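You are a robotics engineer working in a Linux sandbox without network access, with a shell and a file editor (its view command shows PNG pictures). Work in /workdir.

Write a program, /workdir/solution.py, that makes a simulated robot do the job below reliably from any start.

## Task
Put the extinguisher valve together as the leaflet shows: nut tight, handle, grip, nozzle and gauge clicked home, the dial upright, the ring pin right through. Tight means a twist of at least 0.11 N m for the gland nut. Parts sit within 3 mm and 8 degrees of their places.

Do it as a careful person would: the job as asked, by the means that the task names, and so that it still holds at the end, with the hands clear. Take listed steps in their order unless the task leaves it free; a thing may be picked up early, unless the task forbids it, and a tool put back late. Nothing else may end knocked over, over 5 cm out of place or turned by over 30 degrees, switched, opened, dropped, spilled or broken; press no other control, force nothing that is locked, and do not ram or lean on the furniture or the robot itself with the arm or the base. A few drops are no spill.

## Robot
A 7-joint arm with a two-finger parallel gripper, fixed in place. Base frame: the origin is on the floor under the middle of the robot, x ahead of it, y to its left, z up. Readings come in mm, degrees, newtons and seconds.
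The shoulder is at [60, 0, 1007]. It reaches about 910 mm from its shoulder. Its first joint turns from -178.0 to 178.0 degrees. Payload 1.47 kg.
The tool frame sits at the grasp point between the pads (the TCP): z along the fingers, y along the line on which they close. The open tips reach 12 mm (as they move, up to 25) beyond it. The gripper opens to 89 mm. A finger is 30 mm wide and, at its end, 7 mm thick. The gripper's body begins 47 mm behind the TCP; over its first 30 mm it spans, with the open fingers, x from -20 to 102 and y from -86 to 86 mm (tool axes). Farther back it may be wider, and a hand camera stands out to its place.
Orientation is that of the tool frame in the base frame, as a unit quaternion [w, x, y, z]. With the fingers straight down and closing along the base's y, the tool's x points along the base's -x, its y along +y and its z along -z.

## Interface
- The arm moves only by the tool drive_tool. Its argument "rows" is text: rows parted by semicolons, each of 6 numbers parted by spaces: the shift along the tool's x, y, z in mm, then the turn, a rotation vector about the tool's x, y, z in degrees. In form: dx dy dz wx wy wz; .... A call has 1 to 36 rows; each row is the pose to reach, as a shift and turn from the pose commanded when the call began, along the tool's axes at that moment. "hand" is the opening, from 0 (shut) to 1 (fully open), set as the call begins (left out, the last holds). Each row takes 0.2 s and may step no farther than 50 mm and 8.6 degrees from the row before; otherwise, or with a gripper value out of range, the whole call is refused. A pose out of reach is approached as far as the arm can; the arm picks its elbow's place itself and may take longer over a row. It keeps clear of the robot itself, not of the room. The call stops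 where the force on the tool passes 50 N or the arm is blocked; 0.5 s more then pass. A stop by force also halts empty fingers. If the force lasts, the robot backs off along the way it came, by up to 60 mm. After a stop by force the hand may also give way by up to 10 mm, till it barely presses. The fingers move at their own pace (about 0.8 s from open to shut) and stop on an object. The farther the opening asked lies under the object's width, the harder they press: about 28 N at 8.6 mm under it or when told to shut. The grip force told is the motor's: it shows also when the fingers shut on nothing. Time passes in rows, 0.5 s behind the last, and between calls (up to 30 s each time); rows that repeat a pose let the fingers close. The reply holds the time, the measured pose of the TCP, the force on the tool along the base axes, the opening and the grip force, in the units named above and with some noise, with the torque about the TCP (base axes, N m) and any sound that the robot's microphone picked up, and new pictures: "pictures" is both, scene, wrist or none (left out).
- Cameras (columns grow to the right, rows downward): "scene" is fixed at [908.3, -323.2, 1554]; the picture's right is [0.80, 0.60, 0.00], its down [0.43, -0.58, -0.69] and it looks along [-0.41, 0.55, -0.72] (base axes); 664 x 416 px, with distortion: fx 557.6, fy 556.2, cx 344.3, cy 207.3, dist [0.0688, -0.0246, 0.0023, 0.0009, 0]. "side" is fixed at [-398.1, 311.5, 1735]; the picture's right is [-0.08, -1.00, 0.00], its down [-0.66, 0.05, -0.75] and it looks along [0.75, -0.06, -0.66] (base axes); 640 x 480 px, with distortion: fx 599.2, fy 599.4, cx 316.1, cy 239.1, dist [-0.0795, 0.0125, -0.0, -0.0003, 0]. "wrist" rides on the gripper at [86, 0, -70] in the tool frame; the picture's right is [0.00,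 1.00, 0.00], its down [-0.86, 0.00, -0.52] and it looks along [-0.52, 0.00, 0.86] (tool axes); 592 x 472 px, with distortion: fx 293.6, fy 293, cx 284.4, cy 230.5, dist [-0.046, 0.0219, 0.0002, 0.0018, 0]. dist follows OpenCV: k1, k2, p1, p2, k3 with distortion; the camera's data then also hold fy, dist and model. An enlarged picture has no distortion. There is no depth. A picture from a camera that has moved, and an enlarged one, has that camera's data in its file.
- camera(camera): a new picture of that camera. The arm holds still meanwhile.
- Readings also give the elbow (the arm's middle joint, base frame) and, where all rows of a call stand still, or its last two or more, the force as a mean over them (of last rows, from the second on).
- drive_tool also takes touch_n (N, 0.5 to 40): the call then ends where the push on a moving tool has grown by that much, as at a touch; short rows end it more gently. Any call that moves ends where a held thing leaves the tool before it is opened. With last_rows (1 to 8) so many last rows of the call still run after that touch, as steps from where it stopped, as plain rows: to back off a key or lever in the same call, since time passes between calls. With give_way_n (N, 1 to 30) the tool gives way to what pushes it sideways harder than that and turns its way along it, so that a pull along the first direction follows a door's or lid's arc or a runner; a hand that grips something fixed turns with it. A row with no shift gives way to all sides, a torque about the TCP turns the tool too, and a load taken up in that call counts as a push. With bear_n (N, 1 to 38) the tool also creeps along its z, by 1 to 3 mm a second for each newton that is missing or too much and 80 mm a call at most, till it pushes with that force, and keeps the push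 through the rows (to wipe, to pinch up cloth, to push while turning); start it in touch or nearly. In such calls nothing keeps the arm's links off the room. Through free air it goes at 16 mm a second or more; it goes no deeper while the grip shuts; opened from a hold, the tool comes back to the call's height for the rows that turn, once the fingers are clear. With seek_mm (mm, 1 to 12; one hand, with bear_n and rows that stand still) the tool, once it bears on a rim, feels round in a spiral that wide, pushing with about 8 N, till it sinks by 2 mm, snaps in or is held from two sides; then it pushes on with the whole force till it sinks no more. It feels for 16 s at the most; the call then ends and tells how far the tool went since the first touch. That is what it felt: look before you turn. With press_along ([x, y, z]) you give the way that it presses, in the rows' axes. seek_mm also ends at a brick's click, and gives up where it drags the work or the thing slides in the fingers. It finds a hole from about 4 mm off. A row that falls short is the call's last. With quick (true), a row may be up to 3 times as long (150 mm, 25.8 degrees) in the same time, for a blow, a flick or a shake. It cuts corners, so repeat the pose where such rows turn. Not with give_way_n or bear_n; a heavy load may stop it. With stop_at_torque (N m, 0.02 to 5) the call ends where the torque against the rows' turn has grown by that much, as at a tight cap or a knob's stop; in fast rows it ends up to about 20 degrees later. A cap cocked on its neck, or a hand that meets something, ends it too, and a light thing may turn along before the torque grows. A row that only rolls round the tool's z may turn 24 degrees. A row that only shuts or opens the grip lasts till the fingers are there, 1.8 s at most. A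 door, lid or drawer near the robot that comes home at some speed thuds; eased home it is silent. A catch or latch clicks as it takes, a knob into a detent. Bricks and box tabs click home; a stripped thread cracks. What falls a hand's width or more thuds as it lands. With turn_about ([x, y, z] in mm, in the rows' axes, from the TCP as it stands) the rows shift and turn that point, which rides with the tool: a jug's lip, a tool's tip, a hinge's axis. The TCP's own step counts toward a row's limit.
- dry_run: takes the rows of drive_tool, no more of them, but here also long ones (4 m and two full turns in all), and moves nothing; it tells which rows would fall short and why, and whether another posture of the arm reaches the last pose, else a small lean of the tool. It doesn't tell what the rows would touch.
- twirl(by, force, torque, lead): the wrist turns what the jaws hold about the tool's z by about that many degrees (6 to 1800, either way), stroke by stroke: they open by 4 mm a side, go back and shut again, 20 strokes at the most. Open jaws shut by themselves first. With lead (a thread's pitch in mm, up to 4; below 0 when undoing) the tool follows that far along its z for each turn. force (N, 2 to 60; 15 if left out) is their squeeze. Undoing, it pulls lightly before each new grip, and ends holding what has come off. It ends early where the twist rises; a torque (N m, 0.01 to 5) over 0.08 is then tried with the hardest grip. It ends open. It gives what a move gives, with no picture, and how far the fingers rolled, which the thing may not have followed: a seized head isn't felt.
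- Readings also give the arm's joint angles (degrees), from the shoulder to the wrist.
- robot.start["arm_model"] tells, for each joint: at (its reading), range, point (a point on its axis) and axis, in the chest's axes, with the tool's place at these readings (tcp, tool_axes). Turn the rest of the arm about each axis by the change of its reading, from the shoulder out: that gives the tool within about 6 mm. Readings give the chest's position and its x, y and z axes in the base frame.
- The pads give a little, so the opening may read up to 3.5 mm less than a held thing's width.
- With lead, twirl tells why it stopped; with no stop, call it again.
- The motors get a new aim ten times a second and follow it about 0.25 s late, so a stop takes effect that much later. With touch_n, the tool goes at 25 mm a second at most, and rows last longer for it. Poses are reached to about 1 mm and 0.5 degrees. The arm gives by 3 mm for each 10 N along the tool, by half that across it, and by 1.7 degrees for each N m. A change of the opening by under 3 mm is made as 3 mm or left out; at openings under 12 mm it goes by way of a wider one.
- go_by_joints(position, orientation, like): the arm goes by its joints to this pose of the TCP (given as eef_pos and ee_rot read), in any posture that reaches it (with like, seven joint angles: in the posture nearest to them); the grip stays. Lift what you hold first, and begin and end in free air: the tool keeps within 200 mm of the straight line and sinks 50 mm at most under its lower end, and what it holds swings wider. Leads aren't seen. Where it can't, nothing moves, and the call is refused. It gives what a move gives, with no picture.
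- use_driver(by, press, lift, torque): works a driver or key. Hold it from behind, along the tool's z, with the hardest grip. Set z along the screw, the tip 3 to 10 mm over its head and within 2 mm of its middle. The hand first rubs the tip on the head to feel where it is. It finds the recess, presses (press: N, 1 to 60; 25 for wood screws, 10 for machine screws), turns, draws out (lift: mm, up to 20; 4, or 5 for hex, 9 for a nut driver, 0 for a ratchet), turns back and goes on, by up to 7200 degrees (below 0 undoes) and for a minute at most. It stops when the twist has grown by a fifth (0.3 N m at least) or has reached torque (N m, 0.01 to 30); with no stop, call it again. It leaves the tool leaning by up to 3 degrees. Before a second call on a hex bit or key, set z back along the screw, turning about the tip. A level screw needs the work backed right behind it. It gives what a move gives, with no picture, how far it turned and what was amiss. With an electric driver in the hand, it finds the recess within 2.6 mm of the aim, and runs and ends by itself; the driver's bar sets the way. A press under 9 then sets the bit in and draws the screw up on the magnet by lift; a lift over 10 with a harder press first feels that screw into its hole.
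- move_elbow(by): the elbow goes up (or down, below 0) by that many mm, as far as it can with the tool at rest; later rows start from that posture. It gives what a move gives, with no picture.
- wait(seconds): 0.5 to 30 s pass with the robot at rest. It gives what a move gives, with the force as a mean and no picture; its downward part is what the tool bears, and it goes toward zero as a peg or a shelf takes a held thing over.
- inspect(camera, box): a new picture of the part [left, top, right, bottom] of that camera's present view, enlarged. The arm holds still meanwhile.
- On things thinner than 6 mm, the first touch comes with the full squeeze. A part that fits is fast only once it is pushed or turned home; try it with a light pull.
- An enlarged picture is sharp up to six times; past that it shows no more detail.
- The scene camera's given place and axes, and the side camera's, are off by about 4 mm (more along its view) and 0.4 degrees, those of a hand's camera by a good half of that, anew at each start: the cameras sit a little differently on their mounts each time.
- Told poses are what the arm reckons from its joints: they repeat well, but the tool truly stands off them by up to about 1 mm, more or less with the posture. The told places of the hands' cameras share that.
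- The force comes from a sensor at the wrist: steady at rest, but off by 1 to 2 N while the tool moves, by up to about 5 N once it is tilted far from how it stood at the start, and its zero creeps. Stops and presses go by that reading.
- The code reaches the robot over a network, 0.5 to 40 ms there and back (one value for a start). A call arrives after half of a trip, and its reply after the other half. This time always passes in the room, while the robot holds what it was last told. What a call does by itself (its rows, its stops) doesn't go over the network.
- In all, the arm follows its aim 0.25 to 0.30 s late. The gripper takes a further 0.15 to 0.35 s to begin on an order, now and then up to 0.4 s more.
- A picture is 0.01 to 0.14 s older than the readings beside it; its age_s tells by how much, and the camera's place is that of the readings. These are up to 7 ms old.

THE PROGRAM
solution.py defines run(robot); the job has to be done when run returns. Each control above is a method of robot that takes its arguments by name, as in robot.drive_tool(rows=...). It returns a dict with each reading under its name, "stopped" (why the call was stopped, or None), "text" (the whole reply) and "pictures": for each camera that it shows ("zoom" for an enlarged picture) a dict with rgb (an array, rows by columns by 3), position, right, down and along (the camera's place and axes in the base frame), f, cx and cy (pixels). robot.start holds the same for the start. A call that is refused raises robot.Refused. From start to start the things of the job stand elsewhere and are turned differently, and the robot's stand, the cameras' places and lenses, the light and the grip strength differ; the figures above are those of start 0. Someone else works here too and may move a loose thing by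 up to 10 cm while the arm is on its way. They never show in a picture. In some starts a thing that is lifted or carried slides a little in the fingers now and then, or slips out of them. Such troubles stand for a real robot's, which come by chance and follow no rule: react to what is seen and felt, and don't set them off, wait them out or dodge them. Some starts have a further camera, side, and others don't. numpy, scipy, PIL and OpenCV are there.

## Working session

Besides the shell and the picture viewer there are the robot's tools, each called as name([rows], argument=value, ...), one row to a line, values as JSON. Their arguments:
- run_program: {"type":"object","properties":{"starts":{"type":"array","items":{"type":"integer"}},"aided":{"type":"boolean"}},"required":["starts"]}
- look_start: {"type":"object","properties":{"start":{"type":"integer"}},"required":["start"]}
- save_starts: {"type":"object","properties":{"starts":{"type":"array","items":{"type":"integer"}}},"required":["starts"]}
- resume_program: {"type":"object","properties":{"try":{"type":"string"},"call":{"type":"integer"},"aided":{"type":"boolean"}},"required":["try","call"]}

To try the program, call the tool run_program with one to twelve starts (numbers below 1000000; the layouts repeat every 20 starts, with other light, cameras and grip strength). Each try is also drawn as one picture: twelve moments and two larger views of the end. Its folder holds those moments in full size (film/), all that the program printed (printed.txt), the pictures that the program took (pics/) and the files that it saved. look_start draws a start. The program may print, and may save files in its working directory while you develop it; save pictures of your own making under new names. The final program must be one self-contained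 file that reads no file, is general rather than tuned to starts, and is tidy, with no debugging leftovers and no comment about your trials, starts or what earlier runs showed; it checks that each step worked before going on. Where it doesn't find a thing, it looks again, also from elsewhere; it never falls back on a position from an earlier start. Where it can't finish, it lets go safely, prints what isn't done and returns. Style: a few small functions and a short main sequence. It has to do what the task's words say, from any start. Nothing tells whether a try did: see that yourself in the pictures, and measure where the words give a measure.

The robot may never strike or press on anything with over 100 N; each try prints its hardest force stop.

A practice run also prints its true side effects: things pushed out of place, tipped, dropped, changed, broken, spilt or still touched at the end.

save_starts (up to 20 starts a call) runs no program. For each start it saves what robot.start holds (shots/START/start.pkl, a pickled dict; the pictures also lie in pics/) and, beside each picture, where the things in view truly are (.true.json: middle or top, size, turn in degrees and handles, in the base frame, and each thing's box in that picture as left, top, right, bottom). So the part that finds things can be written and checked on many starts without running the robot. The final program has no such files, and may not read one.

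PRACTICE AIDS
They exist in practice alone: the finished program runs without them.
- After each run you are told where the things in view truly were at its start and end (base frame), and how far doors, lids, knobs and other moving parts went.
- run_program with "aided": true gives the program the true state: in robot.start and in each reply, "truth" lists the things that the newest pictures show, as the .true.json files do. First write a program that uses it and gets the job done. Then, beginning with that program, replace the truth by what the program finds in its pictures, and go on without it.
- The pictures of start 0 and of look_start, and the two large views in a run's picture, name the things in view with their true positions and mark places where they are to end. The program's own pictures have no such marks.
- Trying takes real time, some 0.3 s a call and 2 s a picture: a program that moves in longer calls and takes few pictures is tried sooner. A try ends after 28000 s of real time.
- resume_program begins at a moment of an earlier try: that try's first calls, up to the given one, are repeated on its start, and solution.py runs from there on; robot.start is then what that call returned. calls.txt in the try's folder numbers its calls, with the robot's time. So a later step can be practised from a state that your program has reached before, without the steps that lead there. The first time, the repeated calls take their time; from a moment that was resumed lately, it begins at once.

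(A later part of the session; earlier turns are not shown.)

```bash
cd /workdir && cat src/4_arm.py src/5_parts.py src/6_cell.py
```

```text
# ---------------------------------------------------------------- the arm

class Chain:
    """The arm's kinematics, for many postures at once."""

    def __init__(self, start):
        model, chest = start["arm_model"], pose(np.array(start["chest axes"]).T, start["chest position"])
        self.zero, (self.low, self.high) = np.array(model["at"]), np.array(model["range"]).T
        self.points, self.axes = apply(chest, model["point"]), unit(model["axis"]) @ chest[:3, :3].T
        self.tool = chest @ pose(np.array(model["tool_axes"]).T, model["tcp"])
        self.shoulder = self.points[0]

    def forward(self, q):
        """Tool poses, and a point and the direction of each joint's axis."""
        T, (points, axes) = np.tile(SAME, (len(q), 1, 1)), np.zeros((2, len(q), 7, 3))
        turns = Rotation.from_rotvec(((q - self.zero)[..., None] * self.axes).reshape(-1, 3), degrees=True)
        for i, R in enumerate(turns.as_matrix().reshape(-1, 7, 3, 3).swapaxes(0, 1)):
            axes[:, i], points[:, i] = T[:, :3, :3] @ self.axes[i], T[:, :3, :3] @ self.points[i] + T[:, :3, 3]
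            T[:, :3, :3] = T[:, :3, :3] @ R
            T[:, :3, 3] = points[:, i] - T[:, :3, :3] @ self.points[i]
        return T @ self.tool, points, axes

    def solve(self, goals, q, rounds=30, wrap=False):
        """Postures near q that reach the goals, and whether each does."""
        goals, q = np.array(goals), np.array(np.broadcast_to(q, (len(goals), 7)), float)
        for _ in range(rounds):
            T, points, axes = self.forward(q)
            off = Rotation.from_matrix(goals[:, :3, :3] @ T[:, :3, :3].swapaxes(1, 2)).as_rotvec()
            error = np.hstack([(goals[:, :3, 3] - T[:, :3, 3]) / 300, off])
            J = np.concatenate([np.cross(axes, T[:, None, :3, 3] - points) / 300, axes], 2)
            step = np.degrees(J @ np.linalg.solve(J.swapaxes(1, 2) @ J + 1e-3 * np.eye(6), error[..., None]))[..., 0]
            q += step * np.minimum(1, 25 / (np.abs(step).max(1, keepdims=True) + 1e-9))
            if wrap:
                q[:, 6] = (q[:, 6] + 180) % 360 - 180
            q = np.clip(q, self.low, self.high)
        return q, np.abs(error).max(1) < 2e-3

    def strain(self, q, table):
        """Cost of postures: infinite at the joints' ends, with a low arm or close to the robot's own column."""
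        T, points, _ = self.forward(q)
        room = np.minimum(q - self.low, self.high - q).min(1)
        hand = [T[:, :3, 3], points[:, 4], T[:, :3, :3] @ CAMERA[:3, 3] + T[:, :3, 3], T[:, :3, 3] - 260 * T[:, :3, 2]]
        column = np.min([norm((p - self.shoulder)[:, :2]) for p in hand], 0)
        cost = (q[:, 2] / 70) ** 2 + (q[:, 4] / 120) ** 2 + 2 * ramp(room, 35, 8) + 2 * ramp(q[:, 3], 65, 35)
        high = (points[:, 3, 2] > self.shoulder[2]) & (points[:, 4:, 2].min(1) > table + 85)
        good = high & (room > 8) & (q[:, 3] > 35) & (q[:, 3] < 166) & (column > 165)
        return np.where(good, cost + 2 * ramp(column, 240, 165), np.inf)

    def postures(self, goals, table):
        """The easiest posture for each goal, and its strain."""
        goals = np.array(goals)
        wrist = goals[:, :3, 3] - 250 * goals[:, :3, 2] - self.shoulder
        seeds = np.array([(0, 15, 0, 100, 0, 60, 0), (0, 15, 0, 100, 70, 50, -90), (0, 15, 0, 100, -70, 50, 90),
                          (0, 15, 0, 120, 0, -20, 170)], float)[:, None].repeat(len(goals), 1)
        seeds[..., 0] = np.degrees(np.arctan2(wrist[:, 1], wrist[:, 0]))
        q, reached = self.solve(np.tile(goals, (len(seeds), 1, 1)), seeds.reshape(-1, 7), wrap=True)
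        strain = np.where(reached, self.strain(q, table), np.inf).reshape(len(seeds), -1)
        best = strain.argmin(0), np.arange(len(goals))
        return q.reshape(seeds.shape)[best], strain[best]


class Arm:
    """The robot's controls in terms of base-frame poses."""

    def __init__(self, robot):
        self.robot, self.reading, self.chain = robot, robot.start, Chain(robot.start)
        self.aim, self.mount, self.wood, self.heard = self.T, SAME, WOOD, ""
        self.lens = self.call("camera", camera="wrist")["pictures"]["wrist"]

    @property
    def T(self):
        return pose(Rotation.from_quat(np.roll(self.reading["ee_rot"], -1)).as_matrix(), self.reading["eef_pos"])

    @property
    def q(self):
        return np.array(self.reading["joint angles"])

    @property
    def opening(self):
        return self.reading["gripper_width"]

    @property
    def force(self):
        return np.array(self.reading.get("mean force", self.reading["force"]))

    def call(self, control, **arguments):
        try:
            reply = getattr(self.robot, control)(**arguments)
        except self.robot.Refused as refusal:
            raise Trouble(f"{control} was refused: {refusal}") from None
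        self.heard += str(reply.get("heard", ""))
        if "gripper_width" in reply:
            self.reading = reply
        return reply

    def line(self, T, step=40., rest=0, opening=None, **options):
        """Go straight to T in rows of at most `step`, then stand for `rest` rows. True if nothing stopped it."""
        way = twist(inv(self.aim) @ T)
        count = max(1, int(np.ceil(max(norm(way[:3]) / step, norm(way[3:]) / min(8, step)))))
        if count + rest > 36:
            halfway = self.aim @ nudge(way / 2)
            return self.line(halfway, step, 0, opening, **options) and self.line(T, step, rest, **options)
        rows = ";".join(" ".join(f"{v:.3f}" for v in way * min(1, (i + 1) / count)) for i in range(count + rest))
        if opening is not None:
            options["hand"] = float(np.clip(opening / FULL_OPENING, 0, 1))
        stopped = self.call("drive_tool", rows=rows, **options)["stopped"]
        self.aim = self.T if stopped else T
        return not stopped

    def home_in(self, T):
        """Go straight to T and take out what the arm then lacks of it."""
        self.line(T, 15, 1)
        for _ in range(2):
            if np.abs(twist(inv(T) @ self.T)).max() > .25:
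                self.line(T @ inv(self.T) @ self.aim, 15, 1)

    def advance(self, way, length, **options):
        """Go so far along a direction from where the arm aims. Returns how far the tool went."""
        start = self.T[:3, 3]
        self.line(shift(length * way) @ self.aim, 3 if options else 15, 1, **options)
        return (self.T[:3, 3] - start) @ way

    def fingers(self, opening):
        self.line(self.aim, opening=opening)

    def swing(self, T, q):
        """Go by the joints to pose T in posture q."""
        orientation = np.roll(Rotation.from_matrix(T[:3, :3]).as_quat(), 1)
        self.call("go_by_joints", position=T[:3, 3].tolist(), orientation=orientation.tolist(), like=q.tolist())
        self.aim = self.T

    def picture(self, point, radius):
        """An enlarged wrist picture that takes in a ball about the point."""
        local = apply(inv(self.T @ CAMERA @ self.mount), point)
        size = np.array(self.lens["rgb"].shape[1::-1])
        half = size * np.clip(self.lens["f"] * radius / max(local[2], 1) / size[1], 1 / 12, .49)
        middle = np.array([self.lens["cx"], self.lens["cy"]]) + self.lens["f"] * local[:2] / max(local[2], 1)
        middle = np.clip(middle, half, size - half)
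        reply = self.call("inspect", camera="wrist", box=[int(v) for v in np.r_[middle - half, middle + half]])
        return View(reply["pictures"]["zoom"], self.mount, [(hand_shape(round(self.opening)), self.T)], self.wood)


# ---------------------------------------------------------------- the parts

@dataclass(eq=False)
class Holds:
    """Holds on a part that share the direction of the hand."""
    grasp: np.ndarray       # the tool's pose in the part's frame
    shifts: np.ndarray      # from there to each hold, along the tool's axes
    costs: np.ndarray
    width: float
    seats: bool             # firm enough to put the part home with

    def fitted(self, shape):
        """Those of the holds in which nothing but the pads touches the part."""
        hand = hand_shape(self.width + 1.5)
        free = clearances(hand, self.grasp, self.shifts @ self.grasp[:3, :3].T, [(shape, SAME)], 1) > 0
        return replace(self, shifts=self.shifts[free], costs=self.costs[free])


def pinches(patch, close, ahead, width, leans, least, seats=True, cost=0.):
    """Holds whose pads cover at least that share of a patch of the part's middle plane."""
    groups = []
    for lean, side in product(leans, (1, -1)):
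        z = apply(turn(close, lean), ahead)
        F = frame(z, side * np.cross(close, z), np.mean(patch, 0))
        x, _, depth = apply(inv(F), patch).T
        dx, dz = grid(range(-20, 21, 2), np.arange(depth.min() + 1, depth.max() + 6, 1.5)).T[:2, :, None]
        cover = ramp(15 - np.abs(x - dx), .5, 4) * ramp(dz - depth, 0, 4) * (dz - depth < 28)
        off_centre = (cover * (x - dx)).sum(1) / (20 * cover.sum(1) + 1e-6)
        costs, firm = cost + 3 * (1 - cover.mean(1)) + (lean / 45) ** 2 + off_centre ** 2, cover.mean(1) >= least
        groups.append(Holds(F @ shift(-tip_reach(width) * Z), (dx * X + dz * Z)[firm], costs[firm], width, seats))
    return [group for group in groups if len(group.costs)]


def axis_patch(low, high):
    return np.outer(np.linspace(low, high, 12), Z)


@dataclass(eq=False)
class Part:
    name: str
    shape: Shape
    rests: list             # the ways in which it can lie, handiest first
    symmetries: list
    holds: list = ()
    seat: np.ndarray = None     # where the hand brings it, in the valve's frame
    way: np.ndarray = None      # the direction in which it goes there
    lead: float = 0.            # the length of that way
    push: float = 0.            # the most force that it gets
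    sunk: float = None      # its height when it stands in the holder
    settles: float = 0.     # how far it goes on from there
    clicks: bool = False
    stopovers: list = None      # the ways in which to set it down, if not its rests
    pose: np.ndarray = None
    rest: int = 0
    home: bool = False
    guesses: tuple = ()

    def __post_init__(self):
        self.stopovers = self.stopovers or self.rests
        self.rests = [shift(-self.landmark(R)[1] * [1, 1, 0] - bottom(self.shape, R) * Z) @ R for R in self.rests]
        self.holds = [group for group in (group.fitted(self.shape) for group in self.holds) if len(group.costs)]

    def landmark(self, T):
        """Colour and place of a painted point that lies high up and near the middle."""
        points = apply(T, self.shape.painted)
        best = np.argmax(points[:, 2] - .2 * norm((points - points.mean(0))[:, :2]))
        return COLOURS[self.shape.colours[best]], points[best]

    def placements(self, rest, count):
        """A rest at so many turns about the upright, unless they are all alike."""
        return [rest] if len(self.symmetries) > 2 and abs(rest[2, 2]) > .99 else [S @ rest for S in spins(360 / count)]


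BONNET = Part("bonnet", bonnet_shape(), [SAME], spins(90))


def make_parts():
    """The parts in the leaflet's order."""
    round_, steep, flat = spins(15), (0, 15, 30, 38, 45, 52, 60), (60, 70, 80, 90, 105, 120, 135, 150)
    both = sorted({k * a for a in steep for k in (1, -1)})
    tip, sides, dropped = partial(turn, Y), [turn(X, 90), turn(X, -90)], shift(10 * Z) @ turn(Y, 90)
    front, ring = pose(np.column_stack([X, Z, -Y])), 59.5 * Z
    spring = Part("spring", spring_shape(), [SAME, tip(90)], round_ + [shift(24 * Z) @ tip(180) @ S for S in round_],
                  pinches(axis_patch(13, 23.5), Y, -Z, 14, steep, .25)
                  + pinches(axis_patch(4, 20), Y, -Z, 14, (80, 90), .3, False)
                  + pinches(2.5 * around(Z, 6) + 12 * Z, Z, X, 24, (0,), .6, False, 2),
                  shift(94.5 * Z), -Z, 16, 3, sunk=17.8, settles=30.5)
    stem = Part("stem", stem_shape(), [SAME, tip(98)], round_,
                pinches(axis_patch(27, 42), Y, -Z, 8, steep, .15)
                + pinches(axis_patch(10, 16), Y, -Z, 15.8, (80, 90, 100), .5, False),
                shift(79 * Z), -Z, 28, 4, sunk=8.8)
    nut = Part("gland nut", nut_shape(), [SAME, tip(90), tip(180)], round_,
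               pinches(axis_patch(3, 15.5), Y, -Z, 27, steep, .4) + pinches(axis_patch(.5, 15.5), Y, -Z, 27, flat, .3, False),
               shift(95 * Z), -Z, 35, 6, settles=5, stopovers=[SAME, tip(90), dropped])
    handle = Part("handle", handle_shape(), [SAME, *sides, tip(211), tip(180), tip(90)], [SAME],
                  pinches([(x, 0, z) for x in (-6, 2, 10) for z in range(28, 51, 4)], Y, -Z, 37.6, both, .6)
                  + pinches([(x, 0, z) for x in (-6, 2, 10) for z in range(4, 51, 8)], Y, -X, 37.6, both, .25, False, 2)
                  + [g for k in (1, -1) for z, leans in ((24, (35, 42, 48, 54, 70, 90)), (3, (110, 125, 135, 145)))
                     for g in pinches(axis_patch(z, z + 21) + (2, 17.3 * k, 0), X, -Z, 45.7, -k * np.array(leans), .4, False)],
                  shift(77 * Z), -Z, 54, 42, clicks=True)
    grip = Part("grip", grip_shape(), [SAME, *sides, tip(175)], [SAME],
                pinches([(x, 0, z) for x in range(-20, 5, 4) for z in (11, 13, 15)], Y, -Z, 27.8, both, .3)
                + pinches([(x, 0, z) for x in range(-8, 8, 4) for z in (4, 8, 12)], Y, -X, 27.8, both, .3, False, 2)
                + [g for k in (1, -1) for g in pinches(grid(range(-38, -13, 4), (7 * k, 11 * k), 8), Z, -k * Y, 15.8,
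                                                       (-30, 0, 30), .4, False, 2)],
                shift([20, 0, 124]), -Z, 16, 42, clicks=True, stopovers=[SAME, turn(X, 42), turn(X, -42), tip(-65), *sides, tip(175)])
    pin = Part("ring pin", pin_shape(), [turn(X, 90)], spins(180),
               pinches(ring + 12.8 * around(Y, 20), Y, -Z, 4, both, .4)
               + [g for k in (1, -1) for g in pinches([ring], X, k * Y, 28.6, (-15, 0, 15), .2, cost=2)],
               shift([-11.9, 25.4, 119]) @ front, Y, 51, 12, sunk=3)
    gauge = Part("gauge", gauge_shape(), [SAME, *(tip(a) @ S for a in (90, 47) for S in spins(90)), tip(180)], [SAME],
                 [g for S in round_ for g in pinches(axis_patch(12, 23), S[:3, 1], -Z, 30, steep, .55)]
                 + [g for S in spins(30) for g in pinches(axis_patch(10.5, 23), S[:3, 1], -Z, 30, flat[3:], .35, False)],
                 shift([0, -18, 60]) @ front, Y, 18, 42, sunk=9.6, clicks=True, stopovers=[SAME, tip(90), dropped])
    nozzle = Part("nozzle", nozzle_shape(), [tip(85.7), tip(180)], round_,
                  pinches(axis_patch(32, 41), Y, -Z, 19.4, (45, 60, 70, 80, 86, 95), .4)
                  + pinches(axis_patch(51, 55), Y, -Z, 23, steep[2:] + flat[1:4], .8, False)
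                  + pinches(axis_patch(10, 19), Y, Z, 16, steep[2:] + flat[1:4], .3, False)
                  + pinches(2.5 * around(Z, 6) + 27.6 * Z, Z, X, 55.2, (0,), .6, False, 2),
                  shift([21, 0, 60]) @ tip(90), -X, 17, 42, sunk=8.8, clicks=True)
    return [spring, stem, nut, handle, grip, pin, gauge, nozzle]
# ---------------------------------------------------------------- moving among the things

BENCH_HEIGHT = 750.


def between(T, U, count):
    way = twist(inv(T) @ U)
    return [T @ nudge(way * k / count) for k in range(1, count + 1)]


class Cell(Arm):
    """The arm together with what is known of the bench around it."""

    def __init__(self, robot):
        super().__init__(robot)
        self.valve = shift(BENCH_HEIGHT * Z)
        self.fixtures, self.strangers, self.outline, self.parts = [], [], None, make_parts()
        self.held, self.in_hand, self.grip_width = None, SAME, 0.

    def call(self, control, **arguments):
        reply = super().call(control, **arguments)
        if self.held and self.opening < self.grip_width - 2.5:
            part, self.held, self.aim = self.held, None, self.T
            part.pose = None
            raise Trouble(f"the {part.name} slipped out of the fingers")
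        return reply

    @property
    def table(self):
        return self.valve[2, 3]

    def on_bench(self, points, margin):
        return (points[:, :2] @ self.outline[:, :2].T + self.outline[:, 2]).max(1) < -margin

    def things(self, *without):
        placed = [(p.shape, p.pose) for p in self.parts if p.pose is not None and p not in (self.held, *without)]
        return self.fixtures + self.strangers + placed

    def screened(self, views):
        """The views, with the valve marked as hiding what lies behind it."""
        for view in views:
            view.screens += [(UPRIGHT, self.valve)] + [(p.shape, p.pose) for p in self.parts if p.home]
        return views

    def moving(self, T):
        return [(hand_shape(round(self.opening)), T)] + ([(self.held.shape, T @ self.in_hand)] if self.held else [])

    def lowest(self, T):
        return min(bottom(*thing) for thing in self.moving(T)) - self.table

    def gap(self, T, within):
        return min(clearance(*thing, self.things(), within) for thing in self.moving(T))

    def raised(self, T, q, height):
        """A pose and posture above T at the given height, drawn in or pushed out as far as the reach needs."""
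        rise, inward = height - self.lowest(T), unit((self.chain.shoulder - T[:3, 3]) * [1, 1, 0])
        if rise <= 0:
            return T, q
        goals = [shift(rise * Z + pull * inward) @ T for pull in (0, 30, -40, 70, -80, 120, 190)]
        postures, reached = self.chain.solve(goals, q)
        least = self.gap(T, 8) - 1.5
        for i in np.argsort(np.isinf(self.chain.strain(postures, self.table)), kind="stable"):
            if reached[i] and all(self.gap(U, 8) > least for U in between(T, goals[i], 8)):
                return goals[i], postures[i]
        return None

    def travel(self, T, q):
        """Go up, over by the joints and down to pose T in posture q, as low as is safe."""
        for height in (105, 150, 200, 260, 340):
            start, end = self.raised(self.aim, self.q, height), self.raised(T, q, height)
            if not (start and end):
                continue
            postures = np.linspace(start[1], end[1], 25)
            poses = self.chain.forward(postures)[0]
            least = min(self.gap(start[0], 30) - 8, self.gap(end[0], 30) - 8)
            if all(self.lowest(U) > 85 and self.gap(U, 30) > max(least, 3) for U in poses):
                break
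        else:
            raise Trouble("no free way was found")
        if start[0] is not self.aim:
            self.glide(start[0])
        hops = int(np.clip(np.ceil(np.abs(start[1] - end[1])[:6].max() / 70), 1, 4))
        for k in range(24 // hops, 24, 24 // hops):
            self.swing(poses[k], postures[k])
        self.swing(*end)
        if end[0] is not T:
            self.glide(T)

    def glide(self, T):
        if not self.line(T, 30) or norm(self.T[:3, 3] - T[:3, 3]) > 5:
            self.aim = self.T
            raise Trouble("the hand was held up on its way")

    def look(self, point, radius, side=0, elevation=55, distance=200, subject=None):
        """A picture of the point from about `side` degrees off the direction in which the robot stands."""
        toward = self.chain.shoulder - point
        azimuth = np.degrees(np.arctan2(toward[1], toward[0])) + side
        changes = np.array(list(product((0, -25, 25, -50, 50), (0, -14, 14, 28), range(0, 360, 45))))
        ways = [heading(azimuth + a, min(elevation + e, 88)) for a, e, _ in changes]
        goals = [frame(-way, np.cross(Z, way), point + distance * way) @ turn(Z, roll) @ inv(CAMERA @ self.mount)
                 for way, roll in zip(ways, changes[:, 2])]
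        postures, strain = self.chain.postures(goals, self.table)
        cost = strain + (changes[:, 0] / 25) ** 2 + (changes[:, 1] / 18) ** 2 + norm(postures - self.q) / 150
        for shape, U in self.things(subject) if subject else ():
            cost += 4 * shape.hides(apply(inv(U), point + distance * np.array(ways)), apply(inv(U), point), -4)
        for i in np.argsort(cost)[:np.isfinite(cost).sum()]:
            if self.lowest(goals[i]) > 50 and self.gap(goals[i], 25) >= 25:
                with suppress(Trouble):
                    self.travel(goals[i], postures[i])
                    return self.picture(point, radius)
        if distance > 450:
            raise Trouble("no place to look from was found")
        return self.look(point, radius, side, elevation, distance + 70, subject)
```

```bash
cd /workdir && cat src/7_find.py src/8_plan.py src/9_job.py
```

```text
# ---------------------------------------------------------------- finding the things

WORK_PLACE = grid(range(-345, 440, 3), range(-230, 210, 3))


def sight_valve(cell, view):
    """Placements of the valve's jig at the blue patches of a picture, as (score, pose)."""
    mask = cv2.morphologyEx((view.colours()[0] > .5).astype(np.uint8), cv2.MORPH_CLOSE, np.ones((5, 5)))
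    _, _, sizes, centres = cv2.connectedComponentsWithStats(mask)
    found = []
    for size, centre in zip(sizes[1:, 4], centres[1:]):
        spot = view.on_plane(centre, cell.table + 10) - 10 * Z
        area = size * (norm(spot - view.eye) / view.f) ** 2 / max(.2, unit(view.eye - spot)[2])
        if 1500 < area < 20000 and norm((spot - cell.chain.shoulder)[:2]) < 1000:
            facing = [S for S in spins(10) if S[:3, 1] @ (spot - cell.chain.shoulder) > 0]
            found += search(BODY, facing, spot + grid(*[range(-24, 25, 3)] * 2), [view], 4, 1)
    return found


def valve_sightings(cell):
    """Likely poses of the valve: from the fixed cameras first, then from the wrist on a round over the bench."""
    fixed = [View(p) for name, p in cell.robot.start["pictures"].items() if name != "wrist"]
    rounds = ([cell.look((cell.chain.shoulder + 520 * heading(a)) * [1, 1, 0] + cell.table * Z, 600, 0, 65, 500)]
              for a in (15, -35, 65, -80, 110))
    for views in chain([fixed], rounds):
        found = sorted((f for view in views for f in sight_valve(cell, view)), key=lambda f: -f[0])
        yield from (T for score, T in found[:2] if score > .55)


def find_valve(cell):
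    """Find the valve body, and measure on it how the wrist camera sits on its mount."""
    for T in valve_sightings(cell):
        cell.fixtures = [(BODY, T), (LEAFLET, T @ shift(150 * Y))]
        views = [cell.look(apply(T, 45 * Z), 110, 0, 70, 320)]
        pixels = views[0].rgb.reshape(-1, 3)
        cell.wood = views[0].wood = np.median(pixels[pixels[:, 0] > 1.2 * pixels[:, 2]], 0)
        turns = [pose(T[:3, :3]) @ turn(Z, a) for a in range(-12, 13, 3)]
        T = search(BODY, turns, T[:3, 3] + grid(*[range(-20, 21, 2)] * 2), views, 2.5, 1)[0][1]
        views += [cell.look(apply(T, 50 * Z), 80, *way) for way in ((-75, 45, 230), (0, 80, 210), (75, 45, 230), (0, 42, 220))]
        T, score = fit(BODY, T, views, (6, 6, 10, .02, .02, 4), mount_play=(3, 3, 5, .4, .4, .4),
                       reaches=(6, 5, 4, 3, 2.5, 2, 1.5, 1.2, .8, .6, .5))
        if score > .35:
            cell.valve, cell.mount = T, inv(views[0].told) @ views[0].T
            cell.fixtures = [(BODY, T), (LEAFLET, T @ shift(150 * Y))]
            return score
    raise Trouble("the valve body was not found")


def survey(cell, side):
    """Pictures of the whole work place, from two directions."""
    tiles = apply(cell.valve, grid((-200, 30, 260), (-105, 80)))
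    return cell.screened([cell.look(tile, 150, side + k, 58, 400) for k in (-35, 35) for tile in tiles])


def coloured(views, colour, points):
    """For each point, the share of the pictures that show the colour there."""
    votes, count = np.zeros(len(points)), np.zeros(len(points))
    for view in views:
        seen = view.read(view.clear, points)
        votes += seen * view.read(view.evidence(5)[BINS + COLOURS.index(colour)], points) / 100
        count += seen
    return votes / np.maximum(count, 1)


def find_fixtures(cell, views):
    """The leaflet, the parts' holder and the outline of the bench."""
    area, facing = apply(cell.valve, WORK_PLACE), pose(cell.valve[:3, :3])
    spots = apply(cell.valve, grid(range(-150, 151, 5), range(125, 230, 4)))
    spots = spots[(coloured(views, "bright", spots + apply(facing, (0, 4, 9))) > .5)
                  & (coloured(views, "wood", spots - apply(facing, 9 * Y)) > .5)]
    leaflet = search(LEAFLET, [facing @ turn(Z, a) for a in np.arange(-21, 21, 1.2)], spots, views, 4, 1)
    spots = area[coloured(views, "dark", area + 18 * Z) > .5]
    spots = spots[np.mean([coloured(views, "dark", spots + 18 * Z + 48 * d) for d in around(Z, 12)], 0) > .75]
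    holder = search(HOLDER, spins(3, 180), spots, views, 3.5, 1)
    if leaflet and leaflet[0][0] > .45:
        cell.fixtures[1] = LEAFLET, leaflet[0][1]
    if holder and holder[0][0] > .45:
        cell.fixtures.append((HOLDER, fit(HOLDER, holder[0][1], views, (4, 4, .2, 0, 0, 3), reaches=(4, 3, 2, 1.5, 1))[0]))
    cell.outline = ConvexHull(area[coloured(views, "wood", area) > .9][:, :2]).equations


def floor_spots(cell):
    """Points of the work place, each at the height of what is there to lie on."""
    spots = apply(cell.valve, WORK_PLACE)
    spots = spots[cell.on_bench(spots, -10)]
    for shape, T in cell.fixtures:
        covered = shape.contains(apply(inv(T), spots + 6 * Z))
        if shape is LEAFLET:
            spots = spots[~covered]
        else:
            spots[covered, 2] += 17.8 if shape is HOLDER else 9.8
    return spots


@dataclass(eq=False)
class Sighting:
    part: Part
    pose: np.ndarray
    rest: int
    score: float
    doubt: float            # how unusual it is to lie like that

    @property
    def middle(self):
        return apply(self.pose, self.part.shape.middle)

    def overlaps(self, other):
        return clearance(self.part.shape, self.pose, [(other.part.shape, other.pose)], 0) < -1.5 or norm(self.middle - other.middle) < 8


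def ranked(sightings):
    return sorted((f for f in sightings if f.score > .4), key=lambda f: -f.score)


def refine(cell, sighting, views, slack, loose=False):
    """The sighting fitted closely and rated. A loose fit lets the part lean."""
    shape, play = sighting.part.shape, (3, 3, 3, 6, 6, 6) if loose else (3, 3, .6, 0, 0, 8)
    T, edges = fit(shape, sighting.pose, views, play, cell.fixtures[2:], tolerance=slack / 4)
    colours = support(colour_marks, shape, pose(T[:3, :3]), T[None, :3, 3], views, slack / 2)[0]
    return replace(sighting, pose=T, score=.65 * edges + .35 * colours - sighting.doubt - .04 * loose)


def trials(cell, part, views, floor):
    """The ways in which a part may lie, as (number of the rest, pose, spots where its colour shows)."""
    sockets = [s for shape, T in cell.fixtures if shape is HOLDER and part.sunk for s in apply(T, SOCKETS)]
    for socket in sockets:
        if norm((floor - socket)[:, :2]).min(initial=9) < 5:
            yield 0, SAME, socket + grid((-2, 0, 2), (-2, 0, 2), part.sunk)
    for number, rest in enumerate(part.rests):
        colour, landmark = part.landmark(rest)
        yield number, rest, floor[coloured(views, colour, floor + landmark) > .5]


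def sightings(cell, part, views, slack, floor, enough):
    """Distinct likely placements of a part, best first. Rarer rests are tried only while none scores `enough`."""
    found = []
    for number, rest, spots in trials(cell, part, views, floor):
        for score, T in search(part.shape, part.placements(rest, max(16, int(part.shape.radius))), spots, views, slack):
            if score > .4 and (rest is SAME or clearance(part.shape, T, cell.fixtures, 0) > -4.5):
                perched = rest is not SAME and bottom(part.shape, T) > cell.table + 5
                found.append(refine(cell, Sighting(part, T, number, score, .03 * min(number, 2) + .08 * perched), views, slack))
        if any(f.score > enough for f in found):
            break
    found = ranked(found + [refine(cell, f, views, slack, True) for f in ranked(found)[:2]])
    return [f for i, f in enumerate(found) if not any(f.overlaps(better) for better in found[:i])]


def recognise(cell, views, slack, floor, wanted=None):
    """Sightings of all loose things, best first. One that shares its place with another loses by it."""
    found = []
    for part in [BONNET, *(p for p in cell.parts[::-1] if not p.home)]:
        found += sightings(cell, part, views, slack, floor, 1 if part is wanted else .7)
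        for f in found:
            if f.part is part and f.score > .75 and not wanted:
                floor = floor[~part.shape.contains(apply(inv(f.pose), floor * [1, 1, 0] + f.middle * Z))]
    rivals = [max((g.score for g in found if g is not f and g.overlaps(f)), default=0) for f in found]
    return ranked(replace(f, score=f.score - .2 * ramp(rival - f.score, -.1, .2)) for f, rival in zip(found, rivals))


def take_stock(cell, views):
    found = recognise(cell, views, 3, floor_spots(cell))
    cell.strangers = [(BONNET.shape, f.pose) for f in found if f.part is BONNET and f.score > .6]
    for part in cell.parts:
        if not part.home:
            part.guesses = [f for f in found if f.part is part][:3]
            part.pose = part.guesses[0].pose if part.guesses else None


def examine(cell, part, T):
    """Look closely at where the part should be, and take over its exact pose if it is there."""
    middle, radius = apply(T, part.shape.middle), part.shape.radius
    views = [cell.look(middle, 1.15 * radius + 22, side, 52, 190 + radius, part) for side in (-50, 50)]
    cell.fixtures[2:] = [(HOLDER, fit(HOLDER, U, views, (1, 1, .1, 0, 0, .5), cell.things()[3:])[0]) for _, U in cell.fixtures[2:]]
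    floor = floor_spots(cell)
    floor = floor[norm((floor - middle)[:, :2]) < radius + 20]
    found = [f for f in recognise(cell, cell.screened(views), 2.4, floor, part) if f.part is part and f.score > .55]
    if found:
        part.pose, part.rest = found[0].pose, found[0].rest
    return bool(found)


def locate(cell, part):
    """Find the part exactly; if it is not where it was last seen, survey the bench again from other sides."""
    if part.pose is not None and examine(cell, part, part.pose):
        return
    for side in (0, 40, -40):
        take_stock(cell, survey(cell, side))
        if any(examine(cell, part, guess.pose) for guess in part.guesses):
            return
    part.pose = None
    raise Lost(f"the {part.name} was not found")




# ---------------------------------------------------------------- choosing holds

MARGIN = 9      # how much wider than a part the fingers open


@dataclass(eq=False)
class Plan:
    """One hold, with the part's pose and the arm's posture where it is taken and where it is brought."""
    cost: float
    group: Holds
    grasp: np.ndarray
    poses: list
    postures: list


class Site:
    """How easily each of a part's holds can be had while the part is at some pose."""

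    def __init__(self, cell, part, T):
        self.cell, self.part, self.rated = cell, part, {}
        self.floor = min(cell.table, bottom(part.shape, T))
        self.poses = np.array([T @ S for S in part.symmetries])
        goals = np.array([self.poses @ group.grasp for group in part.holds])
        self.strain, self.postures = np.full(goals.shape[:2], np.inf), np.zeros((*goals.shape[:2], 7))
        downward = goals[..., 2, 2] < .1
        if downward.any():
            self.postures[downward], self.strain[downward] = cell.chain.postures(goals[downward], cell.table)

    def rate(self, number):
        """Costs of a group's holds for each of the part's equivalent poses."""
        if number not in self.rated:
            group, strain = self.part.holds[number], self.strain[number]
            costs = self.rated[number] = np.full((len(strain), len(group.costs)), np.inf)
            for i in np.argsort(strain):
                T = self.poses[i] @ group.grasp
                moves = group.shifts @ T[:3, :3].T
                low = bottom(hand_shape(group.width), T) + moves[:, 2] - self.floor
                if strain[i] < costs.min() + 1 and low.max() > 0:
                    gaps = clearances(hand_shape(group.width, MARGIN), T, moves, self.cell.things(self.part), 8)
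                    crowding = 4 * ramp(low, 3, 0) + 5 * ramp(gaps, 3, .3) + ramp(gaps, 8, 3)
                    costs[i] = np.where((low > 0) & (gaps > .3), strain[i] + crowding, np.inf)
        return self.rated[number]


def best_hold(here, there, seating):
    """The cheapest Plan that takes the part from one site to the other, or None."""
    groups, best = here.part.holds, None
    bounds = here.strain.min(1) + there.strain.min(1) + [g.costs.min() if g.seats or not seating else np.inf for g in groups]
    for n in np.argsort(bounds):
        if bounds[n] >= (best.cost if best else np.inf):
            break
        costs = groups[n].costs + here.rate(n).min(0) + there.rate(n).min(0)
        k = costs.argmin()
        if costs[k] < (best.cost if best else np.inf):
            ends = [(site, site.rate(n)[:, k].argmin()) for site in (here, there)]
            best = Plan(costs[k], groups[n], groups[n].grasp @ shift(groups[n].shifts[k]),
                        [site.poses[i] for site, i in ends], [site.postures[n, i] for site, i in ends])
    return best


def free_spots(cell, part):
    """Places on the bench to set the part down at: the roomiest within easy reach first."""
    spots = apply(cell.valve, grid(range(-260, 281, 20), range(-180, 141, 20)))
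    spots = spots[cell.on_bench(spots, part.shape.radius + 12)]
    clouds = [apply(T, shape.cloud[::4]) for shape, T in cell.things(part)]
    room = np.min([norm(spots[:, None, :2] - cloud[:, :2]).min(1) for cloud in clouds], 0) - part.shape.radius
    cost = ((norm((spots - cell.chain.shoulder)[:, :2]) - 520) / 110) ** 2 + 4 * ramp(room, 80, 0)
    floor, chosen = floor_spots(cell), []
    for i in np.argsort(cost):
        level = floor[norm(floor - spots[i]).argmin()]
        if room[i] > 5 and norm(level - spots[i]) < 4 and all(norm(spots[i] - other) > 90 for other in chosen):
            chosen.append(spots[i])
    return chosen[:2]


def stopover_sites(cell, part, T, spots):
    for spot, U in product(spots, part.placements(T, 12)):
        foot = apply(U, part.shape.middle) * [1, 1, 0] + bottom(part.shape, pose(U[:3, :3])) * Z
        yield Site(cell, part, shift(spot - foot) @ U)


def cheapest(site, goals):
    """The best Plan from a site to one of the goals, its cost including the way on from there; or None."""
    plans = [(best_hold(site, goal, onward == 0), onward) for goal, onward in goals]
    return min((replace(p, cost=p.cost + onward) for p, onward in plans if p), key=lambda p: p.cost, default=None)


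def best_stopover(cell, part, here, seat):
    """A Plan that sets the part down so that it can be taken better; or None."""
    spots, known = free_spots(cell, part), [(seat, 0)]
    for T in part.stopovers:
        sites = list(stopover_sites(cell, part, T, spots))
        onward = [cheapest(site, known) for site in sites]
        goals = sorted(((site, 3 + (p.cost if p else 30)) for site, p in zip(sites, onward)), key=lambda g: g[1])
        plan = cheapest(here, goals)
        if plan:
            return plan
        known += goals[:4]


# ---------------------------------------------------------------- handling

def go_near(cell, T, q, offset):
    """Travel to the pose that lies by an offset beside T, in the posture akin to q."""
    near = shift(offset) @ T
    postures, reached = cell.chain.solve([near], q)
    if not reached[0]:
        raise Trouble("the way to a hold is out of reach")
    cell.travel(near, postures[0])


def take(cell, part, plan):
    """Grip the part as planned, after a last look, and lift it."""
    seen, width = plan.poses[0], plan.group.width
    T = seen @ plan.grasp
    cell.fingers(width + MARGIN)
    go_near(cell, T, plan.postures[0], -45 * T[:3, 2])
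    view = cell.picture(apply(seen, part.shape.middle), part.shape.radius + 15)
    seen, edges = fit(part.shape, seen, [view], (1.2, 1.2, .5, .3, .3, 1.5), cell.things(part))
    note("pregrasp", part, seen, edges, plan.poses[0])
    if edges < .35:
        raise Trouble(f"the {part.name} is no longer where it was")
    T = seen @ plan.grasp
    cell.home_in(T @ shift(-30 * Z))
    if cell.advance(T[:3, 2], 30, touch_n=4) < 27:
        cell.advance(T[:3, 2], -25)
        raise Trouble(f"the fingers met something at the {part.name}")
    cell.fingers(0)
    if not max(2, width - 3.5) < cell.opening < width + 2.5:
        cell.fingers(width + MARGIN)
        cell.advance(T[:3, 2], -30)
        raise Trouble(f"the {part.name} was not gripped properly")
    cell.held, cell.grip_width = part, cell.opening
    cell.in_hand = inv(plan.grasp @ nudge(twist(inv(T) @ cell.T) * [1, 0, 1, 0, 1, 0]))
    cell.advance(Z, 25)


def let_go(cell):
    """Open the fingers a little and draw them back."""
    part, cell.held = cell.held, None
    part.pose = cell.T @ cell.in_hand
    cell.line(cell.T, opening=cell.grip_width + MARGIN)
    cell.advance(cell.T[:3, 2], -40)


def measure_hold(cell, view):
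    """Correct where the held part is thought to sit between the pads."""
    part, pads = cell.held, cell.T @ shift(15 * Z)
    T, edges = fit(part.shape, cell.T @ cell.in_hand, [view], (1, .3, 1, .7, 2, .7), cell.things(), pads)
    note("inhand", part, T, edges, cell.T @ cell.in_hand)
    cell.in_hand = inv(cell.T) @ T


def set_down(cell, part, plan):
    goal = plan.poses[1]
    go_near(cell, goal @ inv(cell.in_hand), plan.postures[1], 25 * Z)
    measure_hold(cell, cell.picture(apply(cell.T @ cell.in_hand, part.shape.middle), part.shape.radius + 15))
    cell.home_in(shift(10 * Z) @ goal @ inv(cell.in_hand))
    cell.advance(-Z, 12, touch_n=2.5)
    let_go(cell)


def bring(cell, part, plan):
    """Bring the held part before its seat and line it up by sight."""
    start = shift(-part.lead * apply(pose(cell.valve[:3, :3]), part.way)) @ plan.poses[1]
    go_near(cell, start @ inv(cell.in_hand), plan.postures[1], 0 * Z)
    cell.home_in(start @ inv(cell.in_hand))
    view = cell.picture((apply(start, part.shape.middle) + apply(cell.valve, 70 * Z)) / 2, 70)
    measure_hold(cell, view)
    valve, edges = fit(BODY, cell.valve, [view], (1, 1, 1, .2, .2, .3), cell.things()[1:] + cell.moving(cell.T)[1:])
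    note("host", None, valve, edges, cell.valve)
    start = valve @ inv(cell.valve) @ start
    cell.home_in(start @ inv(cell.in_hand))
    return start
```

```bash
cd /workdir && cat dev/x_log.py dev/x_note.py dev/e11.py dev/tools.py dev/ed.py; cat dev/t11.py dev/t12.py
```

```text
import pickle, time
np.set_printoptions(precision=2, suppress=True, linewidth=200)
LOG = open('log.txt', 'w')
def log(*a): print(*a, file=LOG, flush=True)
TRUTH, PICS, T0 = {}, [], time.time()
KNOWN = ('stopped', 'text', 'time_s', 'eef_pos', 'ee_rot', 'force', 'torque', 'gripper_width', 'grip_force', 'joint angles', 'elbow', 'chest position', 'chest axes', 'truth', 'pictures', "heard", "joints allow a turn about the tool's z of", "mean force")
_call = Arm.call
NCALL = [0]
def _logged(self, control, **k):
    NCALL[0] += 1
    try: r = _call(self, control, **k)
    except Trouble as e:
        log("    %d REFUSED" % NCALL[0], e, "from q", self.q, {a: np.round(b, 2) for a, b in k.items() if a != "rows"}); raise
    for t in r.get("truth", []): TRUTH[t["name"] + (str([round(c / 20) for c in t["centre"][:2]]) if t["name"].startswith("tap") else "")] = t
    if "gripper_width" in r:
        V = getattr(self, "valve", SAME)
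        log("    %d [%s] t=%.1f r=%d" % (NCALL[0], control[:5], r["time_s"], time.time() - T0), apply(inv(V), r["eef_pos"]), "w", r["gripper_width"], "F", V[:3, :3].T @ self.force, r.get("heard", ""), (r["stopped"] or "")[:90], [(k, r[k]) for k in r if k not in KNOWN] or "")
    elif control == "inspect":
        p = dict(r["pictures"]["zoom"]); ok, p["rgb"] = cv2.imencode(".png", p["rgb"])
        pickle.dump(dict(picture=p, hand=self.T, opening=self.opening, mount=self.mount, q=self.q, truth=r.get("truth"), valve=getattr(self, "valve", None)), open("v_%03d.pkl" % len(PICS), "wb"))
        log("    %d [picture %d]" % (NCALL[0], len(PICS))); PICS.append(1)
    return r
Arm.call = _logged
def truth_of(part):
    return [v for k, v in TRUTH.items() if part.name.split()[-1] in k and not k.startswith('tap')][0]
def note(what, part, T, score, before):
    cell = CELL[0]; V = pose(cell.valve[:3, :3]); mid = part.shape.middle if part else 70 * Z
    d = apply(T, mid) - apply(before, mid); s = "  %s %s score %.2f moved %s turn %s" % (what, part.name if part else "", score, apply(inv(V), d), twist(inv(before) @ T)[3:])
    if part and TRUTH:
        t = truth_of(part); e = np.array(t["centre"]) - apply(T, mid); s += " truth-est(valve) %s (tool) %s tilt %s/%.0f" % (apply(inv(V), e), cell.T[:3, :3].T @ e, t.get("tilt"), angle(T[:3, 2], Z))
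    log(s)
CELL = []
def save(cell, tag):
    pickle.dump(dict(valve=cell.valve, mount=cell.mount, wood=cell.wood, outline=cell.outline, fixtures=[T for _, T in cell.fixtures], strangers=[T for _, T in cell.strangers],
        parts=[(p.pose, p.rest, p.home) for p in cell.parts], start={k: v for k, v in cell.start.items() if k != "pictures"}, held=cell.parts.index(cell.held) if cell.held else None, in_hand=cell.in_hand, grip_width=cell.grip_width, aim=cell.aim), open("c_%d.pkl" % NCALL[0], "wb"))
    log("CHECKPOINT", tag, NCALL[0])
def restore(robot, path):
    I = pickle.load(open(path, "rb")); now = robot.start; robot.start = dict(I["start"], **{k: v for k, v in now.items() if k != "pictures"}); robot.start["pictures"] = {}
    NCALL[0] = int(path.split("_")[-1][:-4])
    cell = Cell(robot); cell.start = I["start"]
    for k in "valve mount wood outline in_hand grip_width aim".split(): setattr(cell, k, I[k])
    cell.fixtures = list(zip((BODY, LEAFLET, HOLDER), I["fixtures"])); cell.strangers = [(BONNET.shape, T) for T in I["strangers"]]
    for p, (p.pose, p.rest, p.home) in zip(cell.parts, I["parts"]): pass
    cell.held = None if I["held"] is None else cell.parts[I["held"]]
    CELL.append(cell); return cell
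def rows(d, n=1): return ";".join(["%.3f %.3f %.3f 0 0 0" % tuple(d)] * n)
def bear(cell, way, force, n=3, **k):
    r = cell.call("drive_tool", rows=rows((0, 0, 0), n), bear_n=force, press_along=(cell.T[:3, :3].T @ way).round(4).tolist(), **k); cell.aim = cell.T
    log("   TEXT", r["text"][:60], "...", [l for l in r["text"].split("\n") if not any(l.startswith(x) for x in KNOWN)])
def run(robot):
    cell = Cell(robot); cell.start = robot.start; CELL.append(cell)
    find_valve(cell); views = survey(cell, 0); find_fixtures(cell, views); take_stock(cell, views); del views
    for part in cell.parts:
        save(cell, part.name)
        for attempt in range(5):
          try:
            locate(cell, part)
            here, seat = Site(cell, part, part.pose), Site(cell, part, cell.valve @ part.seat)
            plan = best_hold(here, seat, True)
            if not plan or (part.name == "gauge" and part.rest):
                plan = best_stopover(cell, part, here, seat); log("STOPOVER", plan.cost); take(cell, part, plan); set_down(cell, part, plan); continue
            log("PLAN", part.name, plan.cost, twist(plan.grasp)); take(cell, part, plan); start = bring(cell, part, plan)
            way = cell.valve[:3, :3] @ part.way
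            left = lambda: (start[:3, 3] - (cell.T @ cell.in_hand)[:3, 3]) @ way + part.lead
            cell.advance(way, part.lead + (6.5 if part.name == "spring" else 2), touch_n=3); log("LEFT", left()); save(cell, "touch")
            cell.heard = ""
            if part.clicks or left() > 2:
                bear(cell, way, 35 if part.clicks else 9, seek_mm=3); log("LEFT", left(), cell.heard)
            if part.clicks and "snap" not in cell.heard or left() > 3:
                bear(cell, way, 38 if part.clicks else 9, 10); log("LEFT", left(), cell.heard)
            cell.picture(apply(cell.T @ cell.in_hand, part.shape.middle), 60)
            let_go(cell); part.pose, part.home = shift(part.settles * way) @ plan.poses[1], True
            if part.name == "gland nut":
                goals = [cell.valve @ shift((98 + tip_reach(27)) * Z) @ turn(X, 180) @ S for S in spins(30)]
                q, s = cell.chain.postures(goals, cell.table); i = np.argmin(s + (q[:, 6] / 150) ** 2)
                cell.fingers(38); go_near(cell, goals[i], q[i], 35 * Z); cell.home_in(shift(30 * Z) @ goals[i]); cell.advance(-Z, 30, touch_n=4)
                for k in range(3):
                    r = cell.call("twirl", by=720, force=20, torque=.2, lead=1.5); cell.aim = cell.T
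                    if "torque" in (r["stopped"] or ""): break
                cell.advance(Z, 45)
            views = [cell.look(apply(part.pose, part.shape.middle), part.shape.radius + 40, side, e, 220) for side, e in (((0, 88),) if part.name == "spring" else ((-50, 35), (50, 35)))]
            T, sc = fit(part.shape, part.pose, views, (2, 2, 2, 3, 3, 3), cell.things(part) if part.name != "spring" else ()); note("final", part, T, sc, part.pose)
            V, sc = fit(BODY, cell.valve, views, (1, 1, 1, .2, .2, .3), cell.things()[1:]); note("host", None, V, sc, cell.valve)
            break
          except Trouble as e: log("TROUBLE", e)
import numpy as np, cv2, pickle, glob, json, os, sys
np.set_printoptions(precision=2, suppress=True, linewidth=160)
def ray(p,u,v):
    if 'dist' in p:
        K=np.array([[p['f'],0,p['cx']],[0,p.get('fy',p['f']),p['cy']],[0,0,1]])
        x,y=cv2.undistortPoints(np.array([[[u,v]]],float),K,np.array(p['dist'],float))[0,0]
    else: x,y=(u-p['cx'])/p['f'],(v-p['cy'])/p.get('fy',p['f'])
    d=np.array(p['right'])*x+np.array(p['down'])*y+np.array(p['along']); return np.array(p['position'],float),d/np.linalg.norm(d)
def onz(p,u,v,z):
    o,d=ray(p,u,v); return o+d*(z-o[2])/d[2]
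def tri(obs):
    A=np.zeros((3,3));b=np.zeros(3);R=[]
    for p,u,v in obs:
        o,d=ray(p,u,v);M=np.eye(3)-np.outer(d,d);A+=M;b+=M@o;R.append((M,o))
    X=np.linalg.solve(A,b);return X,[round(float(np.linalg.norm(M@(X-o))),2) for M,o in R]
def load(run,name):
    f=glob.glob(f'/workdir/runs/{run}*/**/s_{name}.pkl',recursive=True); return pickle.load(open(f[0],'rb'))
def sheet(ims,out,cols=2,size=None,names=None,gamma=1.0):
    g=[]
    for i,x in enumerate(ims):
        im=(x['rgb'] if isinstance(x,dict) else x)[:,:,::-1].copy()
        if gamma!=1: im=(255*(im/255.)**gamma).astype(np.uint8)
        if size is None: size=im.shape[1::-1]
        if im.shape[1::-1]!=tuple(size): im=cv2.resize(im,size,interpolation=cv2.INTER_AREA)
        n=names[i] if names else (x.get('name','') if isinstance(x,dict) else '')
        cv2.putText(im,str(n),(4,16),0,0.55,(0,255,255),1); g.append(im)
    while len(g)%cols: g.append(g[0]*0)
    cv2.imwrite(out,np.vstack([np.hstack(g[i:i+cols]) for i in range(0,len(g),cols)]))
def rundir(run): return glob.glob(f'/workdir/runs/{int(run):03d}_*')[0]
def raw(run,i):
    d=pickle.load(open(f'{rundir(run)}/v_{i:03d}.pkl','rb')); d['picture']['rgb']=cv2.imdecode(d['picture']['rgb'],1); return d
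def getview(run,i,mount=None,wood=None):
    import lib
    d=raw(run,i); v=lib.View(d['picture'],d['mount'] if mount is None else mount,[(lib.hand_shape(round(d['opening'])),d['hand'])],wood); v.raw=d; return v
def draw(view,things,colour=(0,255,0),im=None,scale=1):
    import lib
    if im is None: im=cv2.resize(view.rgb,None,fx=scale,fy=scale,interpolation=cv2.INTER_CUBIC)
    for shape,T in things:
        p,_=lib.visible_edges(shape,T,view)
        for u,v in (view.project(p)[0]+.5)*scale-.5:
            if 0<=u<im.shape[1]-1 and 0<=v<im.shape[0]-1: im[int(round(v)),int(round(u))]=colour
    return im
def rundir(run):
    if isinstance(run,tuple): return f'/workdir/runs/{run[0]:03d}_start{run[1]}'
    return glob.glob(f'/workdir/runs/{int(run):03d}_*')[0]
def S(i): return (15 if i<10 else 16,i)
def info(i): return pickle.load(open(rundir(S(i))+'/s_all.pkl','rb'))
class FakeRobot:
    class Refused(Exception): pass
    def __init__(s,i): s.start=pickle.load(open(f'/workdir/shots/{i%20}/start.pkl','rb'))
    def camera(s,camera): return {'pictures':s.start['pictures']}
def offline(i):
    import lib
    I=info(i);cell=lib.Cell(FakeRobot(i));cell.valve,cell.mount=I['valve'],I['mount']
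    px=getview(S(i),0).rgb.reshape(-1,3);cell.wood=np.median(px[px[:,0]>1.2*px[:,2]],0)
    cell.fixtures=[(lib.BODY,cell.valve),(lib.LEAFLET,cell.valve@lib.shift(150*lib.Y))]
    return cell,cell.screened([getview(S(i),k,None,cell.wood) for k in range(5,17)]),I['truth']
def sub(f,a,b,n=1):
    import glob
    f=glob.glob('/workdir/src/%s*'%f)[0] if len(str(f))<3 else f
    s=open(f).read(); assert s.count(a)>=1,(f,a); open(f,'w').write(s.replace(a,b) if n==0 else s.replace(a,b,n))
def cut(f,a,b,new):
    import glob
    f=glob.glob('/workdir/src/%s*'%f)[0] if len(str(f))<3 else f
    s=open(f).read(); i=s.index(a); j=s.index(b,i+1) if b else len(s); open(f,'w').write(s[:i]+new+s[j:])
import sys,time; sys.path.insert(0,'/workdir/dev')
from tools import *
from lib import *
import os
def stocked(i):
    f=f'/workdir/v/stock{i}.pkl'
    if not os.path.exists(f):
        cell,vs,truth=offline(i);find_fixtures(cell,vs);take_stock(cell,vs);d={}
        for p in cell.parts:
            c=[v for k,v in truth.items() if p.name.split()[-1] in k and not k.startswith('tap')][0]['centre']
            g=min(p.guesses,key=lambda g:norm(g.middle-c));d[p.name]=g.pose,g.rest
        pickle.dump(dict(parts=d,valve=cell.valve,outline=cell.outline,fixtures=[T for _,T in cell.fixtures],strangers=[T for _,T in cell.strangers]),open(f,'wb'))
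    I=pickle.load(open(f,'rb'));cell=Cell(FakeRobot(i));cell.valve,cell.outline=I['valve'],I['outline']
    cell.fixtures=list(zip((BODY,LEAFLET,HOLDER),I['fixtures']));cell.strangers=[(BONNET.shape,T) for T in I['strangers']]
    for p in cell.parts: p.pose,p.rest=I['parts'][p.name]
    return cell
def desc(pl): return '-' if not pl else '%.1f(%d,%d)'%(pl.cost,*[angle((U@pl.grasp)[:3,2],-Z) for U in pl.poses])
if __name__=='__main__':
  for i in map(int,sys.argv[1:]):
    cell=stocked(i);t=time.time();o='%2d'%i
    for p in cell.parts:
        here,seat=Site(cell,p,p.pose),Site(cell,p,cell.valve@p.seat)
        pl=best_hold(here,seat,True);o+='|%s %s'%(p.name.split()[-1][:3],desc(pl))
        if not pl or pl.cost>9: o+=' S'+desc(best_stopover(cell,p,here,seat))
        p.pose=cell.valve@shift(p.settles*p.way)@p.seat;p.home=True
    print(o,'%ds'%(time.time()-t),flush=True)
import sys,time; sys.path.insert(0,'/workdir/dev')
from t11 import *
def route(cell,p):
    seat=Site(cell,p,cell.valve@p.seat);o=''
    for k in range(4):
        here=Site(cell,p,p.pose);pl=best_hold(here,seat,True)
        if pl and (p.name!='gauge' or p.pose[2,2]>.9): return o+desc(pl)
        pl=best_stopover(cell,p,here,seat)
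        if not pl: return o+'FAIL'
        U=pl.poses[1];n=int(np.argmin([abs(U[2,2]-r[2,2]) if len(p.symmetries)>2 or p.name=="gauge" else angle(U[2,:3],r[2,:3]) for r in p.rests]));o+='%s>r%d '%(desc(pl),n)
        if angle(U[2,:3],p.rests[n][2,:3])>15 and p.name=='grip': U=shift(apply(U,p.shape.middle)*[1,1,0]+cell.table*Z)@frame(Z,U[:3,0])@shift(-p.shape.middle*[1,1,0]);o+='fall '
        p.pose=shift((cell.table-bottom(p.shape,U))*Z)@U
    return o+'LOOP'
if __name__=='__main__':
  rng=np.random.default_rng(int(sys.argv[1]))
  cell=stocked(int(sys.argv[1]))
  for p in cell.parts:
    if len(sys.argv)<3 or p.name.split()[-1] in sys.argv[2:]:
      for n,r in enumerate(p.rests):
        if p.name=='gauge' and n in (2,3,4,6,7,8): continue
        o='';t=time.time()
        for k in range(2):
            while True:
                p.pose=cell.valve@shift([rng.uniform(-200,280),rng.uniform(-170,100),0])@turn(Z,rng.uniform(0,360))@r
                if clearance(p.shape,p.pose,cell.things(p))>10: break
            o+=' || '+route(cell,p)
        print(p.name,n,o,'%ds'%(time.time()-t),flush=True)
    p.pose=cell.valve@shift(p.settles*p.way)@p.seat;p.home=True
```

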